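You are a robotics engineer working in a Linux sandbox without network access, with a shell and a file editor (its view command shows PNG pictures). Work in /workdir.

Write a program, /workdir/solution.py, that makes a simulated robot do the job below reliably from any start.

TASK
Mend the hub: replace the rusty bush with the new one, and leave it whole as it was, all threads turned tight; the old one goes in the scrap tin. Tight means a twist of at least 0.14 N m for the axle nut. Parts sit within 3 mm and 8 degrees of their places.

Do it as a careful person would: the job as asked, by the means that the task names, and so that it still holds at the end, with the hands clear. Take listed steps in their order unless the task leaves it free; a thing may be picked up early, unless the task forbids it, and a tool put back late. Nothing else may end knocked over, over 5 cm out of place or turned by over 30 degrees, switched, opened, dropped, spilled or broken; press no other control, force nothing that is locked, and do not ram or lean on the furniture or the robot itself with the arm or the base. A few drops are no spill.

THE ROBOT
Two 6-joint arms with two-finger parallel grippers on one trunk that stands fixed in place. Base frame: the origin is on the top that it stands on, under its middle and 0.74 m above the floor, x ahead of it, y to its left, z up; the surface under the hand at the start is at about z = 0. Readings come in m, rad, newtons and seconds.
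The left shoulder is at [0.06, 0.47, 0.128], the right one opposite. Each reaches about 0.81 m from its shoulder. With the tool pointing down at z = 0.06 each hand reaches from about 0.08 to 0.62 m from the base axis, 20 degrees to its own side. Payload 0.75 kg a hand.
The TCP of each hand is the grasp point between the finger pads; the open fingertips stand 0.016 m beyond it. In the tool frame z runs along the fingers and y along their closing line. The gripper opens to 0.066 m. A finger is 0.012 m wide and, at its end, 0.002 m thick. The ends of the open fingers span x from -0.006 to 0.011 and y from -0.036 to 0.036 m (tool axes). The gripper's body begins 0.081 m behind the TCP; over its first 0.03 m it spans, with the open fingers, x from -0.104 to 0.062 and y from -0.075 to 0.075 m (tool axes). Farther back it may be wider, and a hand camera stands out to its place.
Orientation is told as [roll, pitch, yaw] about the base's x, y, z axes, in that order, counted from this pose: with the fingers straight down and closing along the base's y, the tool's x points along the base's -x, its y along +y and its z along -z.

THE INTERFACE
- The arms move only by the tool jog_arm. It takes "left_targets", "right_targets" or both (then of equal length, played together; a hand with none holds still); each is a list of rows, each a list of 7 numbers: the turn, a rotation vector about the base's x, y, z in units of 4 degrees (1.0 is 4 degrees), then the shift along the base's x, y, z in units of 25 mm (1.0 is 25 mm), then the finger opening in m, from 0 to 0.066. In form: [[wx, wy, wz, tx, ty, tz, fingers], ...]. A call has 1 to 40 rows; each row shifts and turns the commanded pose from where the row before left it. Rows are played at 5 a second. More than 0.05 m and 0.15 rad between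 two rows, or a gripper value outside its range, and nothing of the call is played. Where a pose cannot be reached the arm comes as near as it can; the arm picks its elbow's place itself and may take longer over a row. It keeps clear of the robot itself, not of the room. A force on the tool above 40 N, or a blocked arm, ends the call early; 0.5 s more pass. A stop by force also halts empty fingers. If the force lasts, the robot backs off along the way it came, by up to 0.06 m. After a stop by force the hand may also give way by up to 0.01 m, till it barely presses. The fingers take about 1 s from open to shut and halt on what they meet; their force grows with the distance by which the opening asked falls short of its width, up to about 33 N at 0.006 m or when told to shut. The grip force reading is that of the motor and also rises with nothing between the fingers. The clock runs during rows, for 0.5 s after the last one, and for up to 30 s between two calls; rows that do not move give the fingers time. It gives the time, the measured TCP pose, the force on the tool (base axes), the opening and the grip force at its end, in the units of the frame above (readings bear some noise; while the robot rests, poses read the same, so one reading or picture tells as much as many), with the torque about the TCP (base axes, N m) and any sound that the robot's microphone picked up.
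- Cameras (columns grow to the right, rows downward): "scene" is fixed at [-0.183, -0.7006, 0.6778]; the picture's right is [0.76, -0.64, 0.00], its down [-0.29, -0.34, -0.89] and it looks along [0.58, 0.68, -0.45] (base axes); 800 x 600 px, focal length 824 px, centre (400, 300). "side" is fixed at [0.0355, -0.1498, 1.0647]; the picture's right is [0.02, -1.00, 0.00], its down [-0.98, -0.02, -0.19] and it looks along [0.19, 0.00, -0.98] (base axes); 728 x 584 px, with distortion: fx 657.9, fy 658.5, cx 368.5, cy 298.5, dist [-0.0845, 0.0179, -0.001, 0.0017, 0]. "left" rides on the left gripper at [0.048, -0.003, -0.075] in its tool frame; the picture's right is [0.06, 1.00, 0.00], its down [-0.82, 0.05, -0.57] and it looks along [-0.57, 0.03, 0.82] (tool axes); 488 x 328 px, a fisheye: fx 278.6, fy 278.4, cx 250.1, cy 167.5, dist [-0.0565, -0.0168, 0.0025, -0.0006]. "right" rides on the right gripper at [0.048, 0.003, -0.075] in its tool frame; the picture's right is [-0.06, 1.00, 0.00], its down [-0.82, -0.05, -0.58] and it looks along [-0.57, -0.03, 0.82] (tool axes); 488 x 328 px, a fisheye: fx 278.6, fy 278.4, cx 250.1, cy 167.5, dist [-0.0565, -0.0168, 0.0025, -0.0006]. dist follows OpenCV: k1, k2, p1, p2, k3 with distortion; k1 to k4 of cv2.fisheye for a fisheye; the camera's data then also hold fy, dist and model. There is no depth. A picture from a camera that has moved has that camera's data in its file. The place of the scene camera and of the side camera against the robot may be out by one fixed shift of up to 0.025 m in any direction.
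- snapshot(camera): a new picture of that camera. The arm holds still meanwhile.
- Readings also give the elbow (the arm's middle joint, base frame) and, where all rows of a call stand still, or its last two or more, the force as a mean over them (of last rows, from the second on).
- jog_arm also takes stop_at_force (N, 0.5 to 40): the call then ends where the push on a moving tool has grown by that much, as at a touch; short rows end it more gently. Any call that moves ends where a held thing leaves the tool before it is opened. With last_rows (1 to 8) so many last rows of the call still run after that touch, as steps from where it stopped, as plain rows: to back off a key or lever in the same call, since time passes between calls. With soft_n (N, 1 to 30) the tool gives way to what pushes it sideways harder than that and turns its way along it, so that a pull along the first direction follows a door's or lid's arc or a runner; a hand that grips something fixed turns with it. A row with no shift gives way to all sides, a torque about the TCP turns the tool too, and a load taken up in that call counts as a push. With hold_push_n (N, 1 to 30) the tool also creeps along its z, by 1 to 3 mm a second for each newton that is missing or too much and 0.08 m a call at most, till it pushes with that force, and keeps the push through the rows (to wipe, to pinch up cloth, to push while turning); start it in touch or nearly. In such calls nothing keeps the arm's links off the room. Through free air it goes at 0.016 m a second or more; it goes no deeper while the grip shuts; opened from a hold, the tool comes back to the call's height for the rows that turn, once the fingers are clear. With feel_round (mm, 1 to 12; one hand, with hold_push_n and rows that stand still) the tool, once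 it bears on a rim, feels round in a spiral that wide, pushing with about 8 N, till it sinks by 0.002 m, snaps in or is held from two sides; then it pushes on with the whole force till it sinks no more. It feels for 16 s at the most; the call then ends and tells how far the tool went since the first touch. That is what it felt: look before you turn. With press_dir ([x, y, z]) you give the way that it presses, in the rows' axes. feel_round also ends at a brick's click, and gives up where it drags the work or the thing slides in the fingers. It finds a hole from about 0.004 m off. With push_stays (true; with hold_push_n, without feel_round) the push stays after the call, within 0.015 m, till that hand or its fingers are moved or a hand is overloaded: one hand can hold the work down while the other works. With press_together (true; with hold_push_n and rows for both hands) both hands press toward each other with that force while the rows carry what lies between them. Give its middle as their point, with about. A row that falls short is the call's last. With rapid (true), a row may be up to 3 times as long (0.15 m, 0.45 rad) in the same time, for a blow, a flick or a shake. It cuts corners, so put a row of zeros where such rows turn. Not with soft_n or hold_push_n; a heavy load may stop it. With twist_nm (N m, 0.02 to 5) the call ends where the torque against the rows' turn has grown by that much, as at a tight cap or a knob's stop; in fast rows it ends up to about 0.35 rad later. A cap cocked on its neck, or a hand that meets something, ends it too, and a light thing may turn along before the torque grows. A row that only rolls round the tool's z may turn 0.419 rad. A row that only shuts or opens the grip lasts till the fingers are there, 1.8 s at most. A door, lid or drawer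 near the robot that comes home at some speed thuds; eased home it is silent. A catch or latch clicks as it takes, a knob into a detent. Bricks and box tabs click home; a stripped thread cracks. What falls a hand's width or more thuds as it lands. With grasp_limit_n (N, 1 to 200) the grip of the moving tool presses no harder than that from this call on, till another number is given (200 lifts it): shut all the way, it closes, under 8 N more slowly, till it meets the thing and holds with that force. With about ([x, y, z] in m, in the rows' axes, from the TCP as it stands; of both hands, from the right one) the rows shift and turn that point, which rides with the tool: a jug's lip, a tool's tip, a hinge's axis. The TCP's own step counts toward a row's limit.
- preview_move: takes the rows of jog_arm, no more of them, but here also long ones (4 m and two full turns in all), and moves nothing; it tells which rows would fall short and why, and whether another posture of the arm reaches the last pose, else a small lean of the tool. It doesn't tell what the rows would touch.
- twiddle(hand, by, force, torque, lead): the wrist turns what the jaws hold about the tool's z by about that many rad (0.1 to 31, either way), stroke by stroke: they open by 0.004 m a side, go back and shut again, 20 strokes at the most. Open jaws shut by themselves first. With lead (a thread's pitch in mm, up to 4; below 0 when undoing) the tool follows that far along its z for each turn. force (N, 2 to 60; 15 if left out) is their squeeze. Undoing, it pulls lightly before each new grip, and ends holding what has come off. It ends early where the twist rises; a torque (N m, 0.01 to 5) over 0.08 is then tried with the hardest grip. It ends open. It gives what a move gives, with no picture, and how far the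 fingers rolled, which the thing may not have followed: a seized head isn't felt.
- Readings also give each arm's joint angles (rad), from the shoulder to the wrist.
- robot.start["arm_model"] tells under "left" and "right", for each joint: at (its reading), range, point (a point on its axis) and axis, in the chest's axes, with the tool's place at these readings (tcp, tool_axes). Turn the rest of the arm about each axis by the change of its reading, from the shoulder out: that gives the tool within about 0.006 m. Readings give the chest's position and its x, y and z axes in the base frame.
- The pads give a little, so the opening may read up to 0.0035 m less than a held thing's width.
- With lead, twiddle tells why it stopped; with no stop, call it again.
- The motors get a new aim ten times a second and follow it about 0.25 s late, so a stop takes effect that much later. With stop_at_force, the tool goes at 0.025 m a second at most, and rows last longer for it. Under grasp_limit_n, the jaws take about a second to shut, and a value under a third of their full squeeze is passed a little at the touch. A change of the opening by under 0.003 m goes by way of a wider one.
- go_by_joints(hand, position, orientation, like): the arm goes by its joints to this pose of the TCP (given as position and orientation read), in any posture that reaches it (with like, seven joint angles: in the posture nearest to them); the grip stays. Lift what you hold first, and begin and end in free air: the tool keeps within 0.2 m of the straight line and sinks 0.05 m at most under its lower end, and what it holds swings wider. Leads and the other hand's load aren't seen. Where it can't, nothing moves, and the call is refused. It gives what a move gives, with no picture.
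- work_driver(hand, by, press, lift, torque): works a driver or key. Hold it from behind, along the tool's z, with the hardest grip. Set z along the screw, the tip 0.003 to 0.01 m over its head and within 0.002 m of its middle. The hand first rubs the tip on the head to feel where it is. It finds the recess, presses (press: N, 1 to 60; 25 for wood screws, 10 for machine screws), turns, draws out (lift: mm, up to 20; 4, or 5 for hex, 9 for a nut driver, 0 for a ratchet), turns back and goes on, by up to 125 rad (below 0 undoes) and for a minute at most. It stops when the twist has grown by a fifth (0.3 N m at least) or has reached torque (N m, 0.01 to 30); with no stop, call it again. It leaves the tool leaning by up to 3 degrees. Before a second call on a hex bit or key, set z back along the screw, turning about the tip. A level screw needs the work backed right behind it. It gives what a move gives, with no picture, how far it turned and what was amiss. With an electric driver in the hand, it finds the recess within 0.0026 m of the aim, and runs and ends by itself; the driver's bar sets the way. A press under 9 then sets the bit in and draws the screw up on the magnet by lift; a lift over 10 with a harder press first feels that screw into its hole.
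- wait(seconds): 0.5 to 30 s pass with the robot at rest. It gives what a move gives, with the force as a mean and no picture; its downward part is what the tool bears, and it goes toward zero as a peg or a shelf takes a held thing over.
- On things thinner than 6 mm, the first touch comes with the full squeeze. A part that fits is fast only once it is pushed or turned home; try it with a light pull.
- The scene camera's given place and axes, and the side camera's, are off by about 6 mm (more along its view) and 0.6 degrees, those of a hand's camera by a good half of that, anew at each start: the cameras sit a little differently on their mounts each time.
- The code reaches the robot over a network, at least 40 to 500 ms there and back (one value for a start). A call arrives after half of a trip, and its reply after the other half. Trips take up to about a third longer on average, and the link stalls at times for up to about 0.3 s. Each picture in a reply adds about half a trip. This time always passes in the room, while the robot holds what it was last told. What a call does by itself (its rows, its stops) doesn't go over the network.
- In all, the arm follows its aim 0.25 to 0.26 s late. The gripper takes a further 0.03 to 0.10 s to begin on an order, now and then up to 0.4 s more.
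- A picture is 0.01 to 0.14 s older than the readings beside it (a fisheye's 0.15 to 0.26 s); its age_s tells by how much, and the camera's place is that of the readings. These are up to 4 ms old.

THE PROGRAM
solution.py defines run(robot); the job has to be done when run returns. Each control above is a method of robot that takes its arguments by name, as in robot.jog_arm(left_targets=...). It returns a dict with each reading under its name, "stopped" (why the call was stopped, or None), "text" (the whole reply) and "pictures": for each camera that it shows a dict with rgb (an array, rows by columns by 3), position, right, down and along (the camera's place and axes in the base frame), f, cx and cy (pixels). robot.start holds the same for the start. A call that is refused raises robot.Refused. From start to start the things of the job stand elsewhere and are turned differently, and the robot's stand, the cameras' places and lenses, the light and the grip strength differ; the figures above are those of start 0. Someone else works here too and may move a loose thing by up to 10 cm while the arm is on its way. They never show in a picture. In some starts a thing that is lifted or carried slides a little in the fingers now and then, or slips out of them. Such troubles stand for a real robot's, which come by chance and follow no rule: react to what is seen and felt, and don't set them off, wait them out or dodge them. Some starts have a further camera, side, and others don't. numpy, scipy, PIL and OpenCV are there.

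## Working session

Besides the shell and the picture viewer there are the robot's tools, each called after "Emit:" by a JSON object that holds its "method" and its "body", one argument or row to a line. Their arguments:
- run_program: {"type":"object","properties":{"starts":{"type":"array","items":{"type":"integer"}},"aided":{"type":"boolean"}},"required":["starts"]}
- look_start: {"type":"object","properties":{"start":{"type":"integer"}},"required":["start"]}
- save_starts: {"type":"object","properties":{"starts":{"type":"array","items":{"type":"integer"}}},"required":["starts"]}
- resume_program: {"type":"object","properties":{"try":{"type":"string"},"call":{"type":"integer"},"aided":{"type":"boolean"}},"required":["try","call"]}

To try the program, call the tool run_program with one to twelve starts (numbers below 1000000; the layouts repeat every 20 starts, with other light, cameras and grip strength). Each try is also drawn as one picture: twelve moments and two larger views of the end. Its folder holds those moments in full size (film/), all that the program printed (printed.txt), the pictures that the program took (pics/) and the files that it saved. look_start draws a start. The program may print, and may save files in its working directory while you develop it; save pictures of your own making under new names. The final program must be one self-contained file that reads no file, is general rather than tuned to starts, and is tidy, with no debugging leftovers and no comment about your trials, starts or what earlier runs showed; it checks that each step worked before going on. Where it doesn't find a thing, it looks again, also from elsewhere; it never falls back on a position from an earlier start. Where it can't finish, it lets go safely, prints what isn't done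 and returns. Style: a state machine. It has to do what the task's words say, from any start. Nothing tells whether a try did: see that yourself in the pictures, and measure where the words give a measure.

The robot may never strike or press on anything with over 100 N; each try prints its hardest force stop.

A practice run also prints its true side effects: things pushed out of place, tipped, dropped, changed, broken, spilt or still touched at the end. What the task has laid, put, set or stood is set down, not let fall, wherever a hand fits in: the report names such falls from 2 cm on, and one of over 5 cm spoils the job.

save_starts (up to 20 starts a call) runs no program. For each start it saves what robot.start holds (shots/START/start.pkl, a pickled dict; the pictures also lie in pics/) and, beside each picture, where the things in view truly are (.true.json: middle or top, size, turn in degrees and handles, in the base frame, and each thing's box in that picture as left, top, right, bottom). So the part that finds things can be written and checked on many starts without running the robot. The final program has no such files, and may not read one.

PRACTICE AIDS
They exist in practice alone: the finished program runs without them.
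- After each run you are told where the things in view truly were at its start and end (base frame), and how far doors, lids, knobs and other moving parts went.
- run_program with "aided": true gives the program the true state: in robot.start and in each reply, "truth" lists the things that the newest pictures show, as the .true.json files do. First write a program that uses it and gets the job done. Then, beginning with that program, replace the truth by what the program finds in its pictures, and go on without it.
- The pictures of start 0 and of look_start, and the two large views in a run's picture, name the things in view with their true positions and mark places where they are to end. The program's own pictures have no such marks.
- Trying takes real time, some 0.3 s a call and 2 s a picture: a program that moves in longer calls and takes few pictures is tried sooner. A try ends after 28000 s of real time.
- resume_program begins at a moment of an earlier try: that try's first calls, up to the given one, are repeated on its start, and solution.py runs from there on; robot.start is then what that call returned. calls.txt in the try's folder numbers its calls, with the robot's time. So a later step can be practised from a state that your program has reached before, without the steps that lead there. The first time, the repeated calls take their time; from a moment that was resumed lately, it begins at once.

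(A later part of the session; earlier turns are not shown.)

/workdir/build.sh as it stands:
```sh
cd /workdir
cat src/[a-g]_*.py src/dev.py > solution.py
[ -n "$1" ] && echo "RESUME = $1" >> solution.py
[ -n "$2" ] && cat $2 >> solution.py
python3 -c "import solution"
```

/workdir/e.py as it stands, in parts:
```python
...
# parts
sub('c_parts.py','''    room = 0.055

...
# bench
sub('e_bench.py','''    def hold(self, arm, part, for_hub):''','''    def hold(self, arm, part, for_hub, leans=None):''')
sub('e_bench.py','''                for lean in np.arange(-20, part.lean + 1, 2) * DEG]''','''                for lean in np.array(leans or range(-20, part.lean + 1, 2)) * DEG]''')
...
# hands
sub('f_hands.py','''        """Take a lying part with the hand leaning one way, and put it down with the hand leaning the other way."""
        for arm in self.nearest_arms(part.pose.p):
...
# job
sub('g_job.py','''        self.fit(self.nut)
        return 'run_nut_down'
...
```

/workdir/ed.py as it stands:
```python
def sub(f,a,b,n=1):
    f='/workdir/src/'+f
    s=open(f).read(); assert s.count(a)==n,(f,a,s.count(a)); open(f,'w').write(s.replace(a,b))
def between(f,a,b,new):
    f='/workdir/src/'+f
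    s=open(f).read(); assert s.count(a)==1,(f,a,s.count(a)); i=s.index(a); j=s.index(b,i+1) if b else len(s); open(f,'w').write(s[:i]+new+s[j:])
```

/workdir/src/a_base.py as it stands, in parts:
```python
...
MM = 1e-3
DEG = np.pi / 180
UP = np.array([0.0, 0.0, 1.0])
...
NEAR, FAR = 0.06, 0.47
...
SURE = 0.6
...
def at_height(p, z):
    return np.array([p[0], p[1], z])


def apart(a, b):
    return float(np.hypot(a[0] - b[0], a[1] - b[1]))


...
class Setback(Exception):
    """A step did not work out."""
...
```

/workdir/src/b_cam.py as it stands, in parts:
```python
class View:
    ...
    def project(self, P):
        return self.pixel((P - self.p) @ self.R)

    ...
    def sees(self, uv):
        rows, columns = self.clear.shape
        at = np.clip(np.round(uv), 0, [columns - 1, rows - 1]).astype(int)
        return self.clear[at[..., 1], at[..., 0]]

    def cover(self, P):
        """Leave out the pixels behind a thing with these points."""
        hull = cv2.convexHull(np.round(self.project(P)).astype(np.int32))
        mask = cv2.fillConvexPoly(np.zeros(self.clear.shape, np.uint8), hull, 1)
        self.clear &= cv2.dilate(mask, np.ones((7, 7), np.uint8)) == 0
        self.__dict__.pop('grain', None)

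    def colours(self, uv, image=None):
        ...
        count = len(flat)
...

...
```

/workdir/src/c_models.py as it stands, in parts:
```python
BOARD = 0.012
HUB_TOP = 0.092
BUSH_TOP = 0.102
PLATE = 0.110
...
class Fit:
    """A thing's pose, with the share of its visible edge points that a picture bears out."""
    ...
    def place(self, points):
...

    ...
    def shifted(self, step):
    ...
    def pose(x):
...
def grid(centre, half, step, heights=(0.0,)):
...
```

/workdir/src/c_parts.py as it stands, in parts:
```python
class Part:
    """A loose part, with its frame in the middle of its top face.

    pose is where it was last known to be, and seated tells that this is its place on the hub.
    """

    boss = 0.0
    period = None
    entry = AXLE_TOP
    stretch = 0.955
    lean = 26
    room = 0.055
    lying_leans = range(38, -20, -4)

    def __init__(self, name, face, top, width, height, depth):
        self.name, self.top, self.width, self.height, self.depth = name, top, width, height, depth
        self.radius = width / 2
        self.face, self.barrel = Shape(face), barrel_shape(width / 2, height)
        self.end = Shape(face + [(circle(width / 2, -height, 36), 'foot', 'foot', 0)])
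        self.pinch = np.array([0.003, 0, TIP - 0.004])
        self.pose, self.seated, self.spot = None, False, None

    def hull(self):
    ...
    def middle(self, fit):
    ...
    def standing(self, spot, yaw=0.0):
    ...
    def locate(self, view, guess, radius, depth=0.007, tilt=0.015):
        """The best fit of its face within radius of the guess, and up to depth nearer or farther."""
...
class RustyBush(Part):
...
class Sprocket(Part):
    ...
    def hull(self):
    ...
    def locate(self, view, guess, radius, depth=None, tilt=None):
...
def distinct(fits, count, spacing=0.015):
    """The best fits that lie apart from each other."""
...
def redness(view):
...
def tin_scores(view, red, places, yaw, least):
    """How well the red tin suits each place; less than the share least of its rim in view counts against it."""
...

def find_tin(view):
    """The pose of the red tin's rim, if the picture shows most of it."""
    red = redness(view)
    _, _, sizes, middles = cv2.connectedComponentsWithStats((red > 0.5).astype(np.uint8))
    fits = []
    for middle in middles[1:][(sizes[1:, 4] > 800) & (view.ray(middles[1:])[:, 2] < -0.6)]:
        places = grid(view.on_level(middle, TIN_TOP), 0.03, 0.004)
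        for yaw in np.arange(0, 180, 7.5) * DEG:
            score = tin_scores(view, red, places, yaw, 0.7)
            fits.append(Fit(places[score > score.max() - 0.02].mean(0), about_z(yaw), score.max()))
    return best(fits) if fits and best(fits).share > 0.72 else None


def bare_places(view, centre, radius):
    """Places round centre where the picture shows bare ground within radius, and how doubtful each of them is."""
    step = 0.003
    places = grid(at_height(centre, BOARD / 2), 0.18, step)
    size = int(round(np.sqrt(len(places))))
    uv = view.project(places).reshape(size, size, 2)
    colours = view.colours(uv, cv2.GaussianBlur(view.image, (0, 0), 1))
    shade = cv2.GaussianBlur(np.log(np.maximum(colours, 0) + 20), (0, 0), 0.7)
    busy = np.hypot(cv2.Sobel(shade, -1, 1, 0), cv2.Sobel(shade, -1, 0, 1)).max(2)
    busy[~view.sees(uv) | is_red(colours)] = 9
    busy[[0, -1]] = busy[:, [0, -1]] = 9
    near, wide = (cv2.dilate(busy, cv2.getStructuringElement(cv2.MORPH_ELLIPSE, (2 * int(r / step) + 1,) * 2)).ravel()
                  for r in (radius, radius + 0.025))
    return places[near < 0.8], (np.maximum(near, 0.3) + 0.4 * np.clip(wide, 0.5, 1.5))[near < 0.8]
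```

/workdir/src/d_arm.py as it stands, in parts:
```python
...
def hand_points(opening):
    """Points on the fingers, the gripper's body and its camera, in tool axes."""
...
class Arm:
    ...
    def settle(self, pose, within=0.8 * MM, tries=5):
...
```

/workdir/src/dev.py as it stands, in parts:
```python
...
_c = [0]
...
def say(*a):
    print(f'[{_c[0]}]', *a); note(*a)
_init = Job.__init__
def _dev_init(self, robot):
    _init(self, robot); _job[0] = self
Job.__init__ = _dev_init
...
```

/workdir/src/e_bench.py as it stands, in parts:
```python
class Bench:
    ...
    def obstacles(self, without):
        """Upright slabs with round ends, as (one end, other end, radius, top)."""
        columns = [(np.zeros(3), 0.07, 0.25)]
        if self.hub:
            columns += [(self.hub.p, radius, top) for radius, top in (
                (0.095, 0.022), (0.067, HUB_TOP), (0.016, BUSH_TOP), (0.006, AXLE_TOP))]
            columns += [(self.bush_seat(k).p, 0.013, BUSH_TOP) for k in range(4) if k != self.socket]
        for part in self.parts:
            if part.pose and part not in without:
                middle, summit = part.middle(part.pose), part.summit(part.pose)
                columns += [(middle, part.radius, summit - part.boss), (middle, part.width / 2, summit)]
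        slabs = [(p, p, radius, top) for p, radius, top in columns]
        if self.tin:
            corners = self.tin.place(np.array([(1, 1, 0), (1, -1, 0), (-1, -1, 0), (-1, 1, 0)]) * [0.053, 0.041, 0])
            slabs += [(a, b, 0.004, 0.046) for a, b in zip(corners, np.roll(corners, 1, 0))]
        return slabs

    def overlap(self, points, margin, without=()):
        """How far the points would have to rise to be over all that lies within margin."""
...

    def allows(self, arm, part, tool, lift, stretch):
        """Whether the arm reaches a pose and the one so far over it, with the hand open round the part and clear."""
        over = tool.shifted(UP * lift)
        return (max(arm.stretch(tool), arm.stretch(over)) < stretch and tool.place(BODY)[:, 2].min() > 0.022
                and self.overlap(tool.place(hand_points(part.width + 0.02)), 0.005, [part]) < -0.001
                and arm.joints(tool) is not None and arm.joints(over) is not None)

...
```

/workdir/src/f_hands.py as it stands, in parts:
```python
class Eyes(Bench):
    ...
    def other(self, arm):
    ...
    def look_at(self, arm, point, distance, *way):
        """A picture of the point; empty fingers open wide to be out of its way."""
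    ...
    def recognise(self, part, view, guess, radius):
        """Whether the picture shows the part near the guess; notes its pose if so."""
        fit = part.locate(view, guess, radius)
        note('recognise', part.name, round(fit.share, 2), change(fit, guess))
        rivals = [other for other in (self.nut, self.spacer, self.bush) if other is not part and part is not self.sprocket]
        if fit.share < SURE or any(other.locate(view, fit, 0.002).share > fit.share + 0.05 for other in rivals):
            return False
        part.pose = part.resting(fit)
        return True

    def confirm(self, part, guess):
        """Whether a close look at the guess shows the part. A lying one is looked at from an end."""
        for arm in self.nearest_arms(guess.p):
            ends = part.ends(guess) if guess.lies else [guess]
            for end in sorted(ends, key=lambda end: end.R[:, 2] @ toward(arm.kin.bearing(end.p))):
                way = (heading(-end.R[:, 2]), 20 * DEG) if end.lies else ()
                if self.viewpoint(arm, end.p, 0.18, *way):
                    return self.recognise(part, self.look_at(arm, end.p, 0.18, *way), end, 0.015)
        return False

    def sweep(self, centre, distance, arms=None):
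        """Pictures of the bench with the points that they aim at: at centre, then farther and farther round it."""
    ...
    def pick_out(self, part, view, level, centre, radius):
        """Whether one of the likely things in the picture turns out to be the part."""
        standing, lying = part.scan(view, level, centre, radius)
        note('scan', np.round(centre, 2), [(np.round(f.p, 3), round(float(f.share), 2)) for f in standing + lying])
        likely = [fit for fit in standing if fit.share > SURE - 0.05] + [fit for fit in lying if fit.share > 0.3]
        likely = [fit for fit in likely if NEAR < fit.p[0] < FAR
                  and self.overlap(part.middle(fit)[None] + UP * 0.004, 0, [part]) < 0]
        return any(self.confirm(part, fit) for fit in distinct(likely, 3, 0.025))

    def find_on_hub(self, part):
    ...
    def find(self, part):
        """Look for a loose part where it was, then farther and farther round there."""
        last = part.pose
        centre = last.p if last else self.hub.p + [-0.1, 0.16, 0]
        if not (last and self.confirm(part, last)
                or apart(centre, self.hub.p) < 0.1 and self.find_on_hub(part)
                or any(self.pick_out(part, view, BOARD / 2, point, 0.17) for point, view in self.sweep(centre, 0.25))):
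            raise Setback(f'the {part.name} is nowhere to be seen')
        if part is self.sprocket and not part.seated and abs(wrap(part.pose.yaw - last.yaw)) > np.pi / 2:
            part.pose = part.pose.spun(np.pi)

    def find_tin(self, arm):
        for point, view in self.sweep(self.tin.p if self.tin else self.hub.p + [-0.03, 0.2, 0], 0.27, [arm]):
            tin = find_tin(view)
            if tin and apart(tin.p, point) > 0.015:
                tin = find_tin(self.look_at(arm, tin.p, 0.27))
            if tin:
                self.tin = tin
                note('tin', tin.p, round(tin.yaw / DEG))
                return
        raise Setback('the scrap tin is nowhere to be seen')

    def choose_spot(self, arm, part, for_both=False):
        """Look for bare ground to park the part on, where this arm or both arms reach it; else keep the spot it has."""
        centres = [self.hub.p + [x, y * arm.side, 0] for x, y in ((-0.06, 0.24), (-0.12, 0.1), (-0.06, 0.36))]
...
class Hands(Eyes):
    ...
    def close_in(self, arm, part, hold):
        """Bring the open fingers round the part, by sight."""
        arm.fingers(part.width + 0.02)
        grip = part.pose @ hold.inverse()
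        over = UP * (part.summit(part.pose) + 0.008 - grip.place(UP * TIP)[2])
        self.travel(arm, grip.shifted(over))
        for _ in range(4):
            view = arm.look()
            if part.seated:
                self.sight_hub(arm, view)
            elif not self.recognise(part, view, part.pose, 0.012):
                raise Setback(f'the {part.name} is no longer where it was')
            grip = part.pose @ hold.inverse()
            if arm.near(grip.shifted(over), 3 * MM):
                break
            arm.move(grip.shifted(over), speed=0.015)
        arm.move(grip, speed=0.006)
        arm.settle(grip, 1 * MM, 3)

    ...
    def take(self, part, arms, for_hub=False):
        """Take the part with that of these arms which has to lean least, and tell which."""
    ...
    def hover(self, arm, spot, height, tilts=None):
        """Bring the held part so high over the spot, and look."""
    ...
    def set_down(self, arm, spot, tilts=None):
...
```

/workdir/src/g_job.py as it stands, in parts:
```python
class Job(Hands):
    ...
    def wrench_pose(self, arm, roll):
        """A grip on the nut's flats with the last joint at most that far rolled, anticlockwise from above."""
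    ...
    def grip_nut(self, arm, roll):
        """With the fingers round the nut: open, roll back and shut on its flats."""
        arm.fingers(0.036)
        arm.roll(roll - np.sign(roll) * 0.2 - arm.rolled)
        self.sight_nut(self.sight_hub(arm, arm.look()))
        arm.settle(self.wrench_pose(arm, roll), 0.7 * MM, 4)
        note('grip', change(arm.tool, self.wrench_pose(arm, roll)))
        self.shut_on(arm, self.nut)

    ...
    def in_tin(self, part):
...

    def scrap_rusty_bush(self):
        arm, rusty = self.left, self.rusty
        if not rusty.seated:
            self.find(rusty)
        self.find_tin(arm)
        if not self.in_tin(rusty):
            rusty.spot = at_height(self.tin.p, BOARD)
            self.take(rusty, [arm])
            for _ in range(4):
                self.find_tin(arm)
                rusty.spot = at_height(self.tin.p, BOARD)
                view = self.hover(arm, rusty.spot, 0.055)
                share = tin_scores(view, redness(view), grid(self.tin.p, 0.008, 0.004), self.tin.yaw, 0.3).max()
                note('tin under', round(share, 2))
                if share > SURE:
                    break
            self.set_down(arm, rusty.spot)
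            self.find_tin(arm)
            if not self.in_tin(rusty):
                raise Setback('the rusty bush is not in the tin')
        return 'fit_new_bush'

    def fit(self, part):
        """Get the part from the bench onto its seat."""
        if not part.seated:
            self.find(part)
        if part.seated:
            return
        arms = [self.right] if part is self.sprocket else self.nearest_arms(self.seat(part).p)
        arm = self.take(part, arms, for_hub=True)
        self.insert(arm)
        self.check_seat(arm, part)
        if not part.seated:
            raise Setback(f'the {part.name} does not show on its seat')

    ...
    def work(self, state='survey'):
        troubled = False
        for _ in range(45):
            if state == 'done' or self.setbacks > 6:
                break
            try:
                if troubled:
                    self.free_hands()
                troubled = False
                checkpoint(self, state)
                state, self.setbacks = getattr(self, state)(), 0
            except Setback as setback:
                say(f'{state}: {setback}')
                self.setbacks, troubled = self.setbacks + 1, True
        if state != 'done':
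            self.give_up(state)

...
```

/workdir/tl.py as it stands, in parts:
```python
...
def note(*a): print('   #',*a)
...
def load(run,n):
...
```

```bash
cd /workdir && cat ed.py && python3 - <<'E'
from ed import *
# open and shut fingers
sub('e_bench.py','''        """Whether the arm reaches a pose and the one so far over it, with the hand open round the part and clear."""
        over = tool.shifted(UP * lift)
''','''        """Whether the arm reaches a pose and the one so far over it, with the hand clear, both open and shut on the part."""
        over = tool.shifted(UP * lift)
''')
sub('e_bench.py','''                and self.overlap(tool.place(hand_points(part.width + 0.02)), 0.005, [part]) < -0.001
''','''                and all(self.overlap(tool.place(hand_points(part.width + more)), margin, [part]) < -0.001
                        for more, margin in ((0.02, 0.005), (0, 0.003)))
''')
sub('e_bench.py','''    def allows(self''','''    def has_room(self, part, fit):
        """Whether the part can be where it seems to be, with nothing else known to be there."""
        foot = max(fit.place(part.hull())[:, 2].min() + 0.005, STAND_TOP + 0.001)
        return NEAR < fit.p[0] < FAR and (part is self.sprocket
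                                          or self.overlap(at_height(part.middle(fit), foot)[None], 0.003, [part]) < 0)

    def allows(self''')
sub('e_bench.py','(0.095, 0.022)','(0.095, STAND_TOP)')
sub('c_models.py','HUB_TOP = 0.092\n','STAND_TOP = 0.022\nHUB_TOP = 0.092\n')
sub('f_hands.py','''        likely = [fit for fit in likely if NEAR < fit.p[0] < FAR
                  and self.overlap(part.middle(fit)[None] + UP * 0.004, 0, [part]) < 0]
        return any(self.confirm(part, fit) for fit in distinct(likely, 3, 0.025))
''','''        likely = [fit for fit in likely if self.has_room(part, fit)]
        return any(self.confirm(part, fit) for fit in distinct(likely, 3, 0.025))
''')
sub('f_hands.py','''        if fit.share < SURE or any(other.locate(view, fit, 0.002).share > fit.share + 0.05 for other in rivals):
            return False
''','''        if (fit.share < SURE or not self.has_room(part, fit)
                or any(other.locate(view, fit, 0.002).share > fit.share + 0.05 for other in rivals)):
            return False
''')
sub('f_hands.py','''        """Whether a close look at the guess shows the part. A lying one is looked at from an end."""
''','''        """Whether a close look at the guess shows the part. A lying one is looked at from an end."""
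        if sum(apart(guess.p, place) < 0.015 for place in part.missed) > 1:
            return False
''')
sub('f_hands.py','''                raise Setback(f'the {part.name} is no longer where it was')''','''                part.missed.append(part.pose.p)
                raise Setback(f'the {part.name} is no longer where it was')''')
sub('f_hands.py','''            raise Setback(f'the {part.name} is nowhere to be seen')
''','''            part.missed.clear()
            raise Setback(f'the {part.name} is nowhere to be seen')
''')
sub('c_parts.py','''    pose is where it was last known to be, and seated tells that this is its place on the hub.
''','''    pose is where it was last known to be, and seated tells that this is its place on the hub.
    spot is where it is to be put down, and missed lists the places where a hand came for it in vain.
''')
sub('c_parts.py','self.pose, self.seated, self.spot = None, False, None','self.pose, self.seated, self.spot, self.missed = None, False, None, []')
# tin
sub('f_hands.py','''    def find_tin(self, arm):
        for point, view in self.sweep(self.tin.p if self.tin else self.hub.p + [-0.03, 0.2, 0], 0.27, [arm]):
            tin = find_tin(view)
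            if tin and apart(tin.p, point) > 0.015:
                tin = find_tin(self.look_at(arm, tin.p, 0.27))
            if tin:
                self.tin = tin
                note('tin', tin.p, round(tin.yaw / DEG))
                return
''','''    def find_tin(self, arm):
        """Look for the tin, and tell the picture that shows it. A held part hides some of it."""
        least = 0.45 if arm.part else 0.7
        for point, view in self.sweep(self.tin.p if self.tin else self.hub.p + [-0.03, 0.2, 0], 0.27, [arm]):
            tin = find_tin(view, least)
            if tin and apart(tin.p, point) > 0.015:
                view = self.look_at(arm, tin.p, 0.27)
                tin = find_tin(view, least)
            if tin:
                self.tin = tin
                note('tin', tin.p, round(tin.yaw / DEG))
                return view
''')
sub('c_parts.py','''def find_tin(view):
    """The pose of the red tin's rim, if the picture shows most of it."""''','''def find_tin(view, least):
    """The pose of the red tin's rim, if the picture shows about the share least of it."""''')
sub('c_parts.py','score = tin_scores(view, red, places, yaw, 0.7)','score = tin_scores(view, red, places, yaw, least)')
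sub('c_parts.py','''def bare_places(''','''def holds_rust(view, tin):
    """Whether a patch inside the tin shows brown against its red."""
    inside = grid(-UP * 0.012, 0.046, 0.002)
    uv = view.project(tin.place(inside[np.abs(inside[:, 1]) < 0.035]))
    red, green, blue = view.colours(uv[view.sees(uv)], cv2.GaussianBlur(view.image, (0, 0), 1)).T + 10
    brown = (green - blue) / red
    note('brown', np.sum(brown > np.median(brown) + 0.075))
    return np.sum(brown > np.median(brown) + 0.075) > 45


def bare_places(''')
between('g_job.py','    def scrap_rusty_bush(self):','    def fit(self, part):','''    def scrap_rusty_bush(self):
        """Carry it low, and let go only over the tin's floor. The state ends when the bush shows in the tin."""
        arm, rusty = self.left, self.rusty
        view = self.find_tin(arm)
        if not rusty.seated:
            if holds_rust(view, self.tin):
                rusty.pose = rusty.standing(at_height(self.tin.p, BOARD))
            else:
                self.find(rusty)
            if self.in_tin(rusty):
                return 'fit_new_bush'
        self.take(rusty, [arm])
        for _ in range(4):
            rusty.spot = at_height(self.tin.p, BOARD)
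            view = self.hover(arm, rusty.spot, 0.044)
            share = tin_scores(view, redness(view), grid(self.tin.p, 0.008, 0.004), self.tin.yaw, 0.3).max()
            note('tin under', round(share, 2))
            if share > SURE:
                break
            self.find_tin(arm)
        self.set_down(arm, at_height(self.tin.p, BOARD))
        return 'scrap_rusty_bush'

''')
sub('g_job.py','''        arm.settle(self.wrench_pose(arm, roll), 0.7 * MM, 4)
''','''        for within in (0.7 * MM, 1.7 * MM):
            arm.settle(self.wrench_pose(arm, roll), within, 4)
''')
E
grep -h "tin under" runs/03[57]*/trace.txt | awk '{printf "%s ", $4}'; echo; python3 - <<'E'
from tl import *
for n in (45,46,47,48,49):
    v=load('037_start110',n); m=v.meta
    v.cover((Fit(*m['tool'])@Fit(*m['hold'])).place(RustyBush().hull()))
    for least in (0.7,0.55,0.45):
        t=find_tin(v,least); print(n,least,t and (t.p,round(t.yaw/DEG),round(t.share,2)))
E
```

```text
def sub(f,a,b,n=1):
    f='/workdir/src/'+f
    s=open(f).read(); assert s.count(a)==n,(f,a,s.count(a)); open(f,'w').write(s.replace(a,b))
def between(f,a,b,new):
    f='/workdir/src/'+f
    s=open(f).read(); assert s.count(a)==1,(f,a,s.count(a)); i=s.index(a); j=s.index(b,i+1) if b else len(s); open(f,'w').write(s[:i]+new+s[j:])
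1.0 0.97 1.0 1.0 0.97 0.98 0.95 1.0 1.0 1.0 1.0 1.0 1.0 1.0 1.0 1.0 0.95 1.0 0.96 1.0 0.93 
45 0.7 None
45 0.55 (array([0.1725, 0.0602, 0.04  ]), 90, np.float64(0.91))
45 0.45 (array([0.1705, 0.0662, 0.04  ]), 90, np.float64(1.0))
46 0.7 None
46 0.55 None
46 0.45 (array([0.1654, 0.0732, 0.04  ]), 82, np.float64(0.85))
47 0.7 None
47 0.55 None
47 0.45 (array([0.1805, 0.0636, 0.04  ]), 98, np.float64(0.79))
48 0.7 None
48 0.55 None
48 0.45 None
49 0.7 None
49 0.55 (array([0.1583, 0.0537, 0.04  ]), 158, np.float64(0.75))
49 0.45 (array([0.1583, 0.0537, 0.04  ]), 158, np.float64(0.92))
```

```bash
cd /workdir && python3 - <<'E'
from ed import *
sub('g_job.py','''            except Setback as setback:
                say(''','''            except (Setback, ValueError, cv2.error) as setback:
                say(''')
sub('dev.py','''    print(f'[{_c[0]}]', *a); note(*a)
''','''    print(f'[{_c[0]}]', *a); note(*a)
    import sys, traceback
    if sys.exc_info()[0] not in (None, Setback): print('BUG', traceback.format_exc())
''')
E
./build.sh
```

```text
(no output)
```

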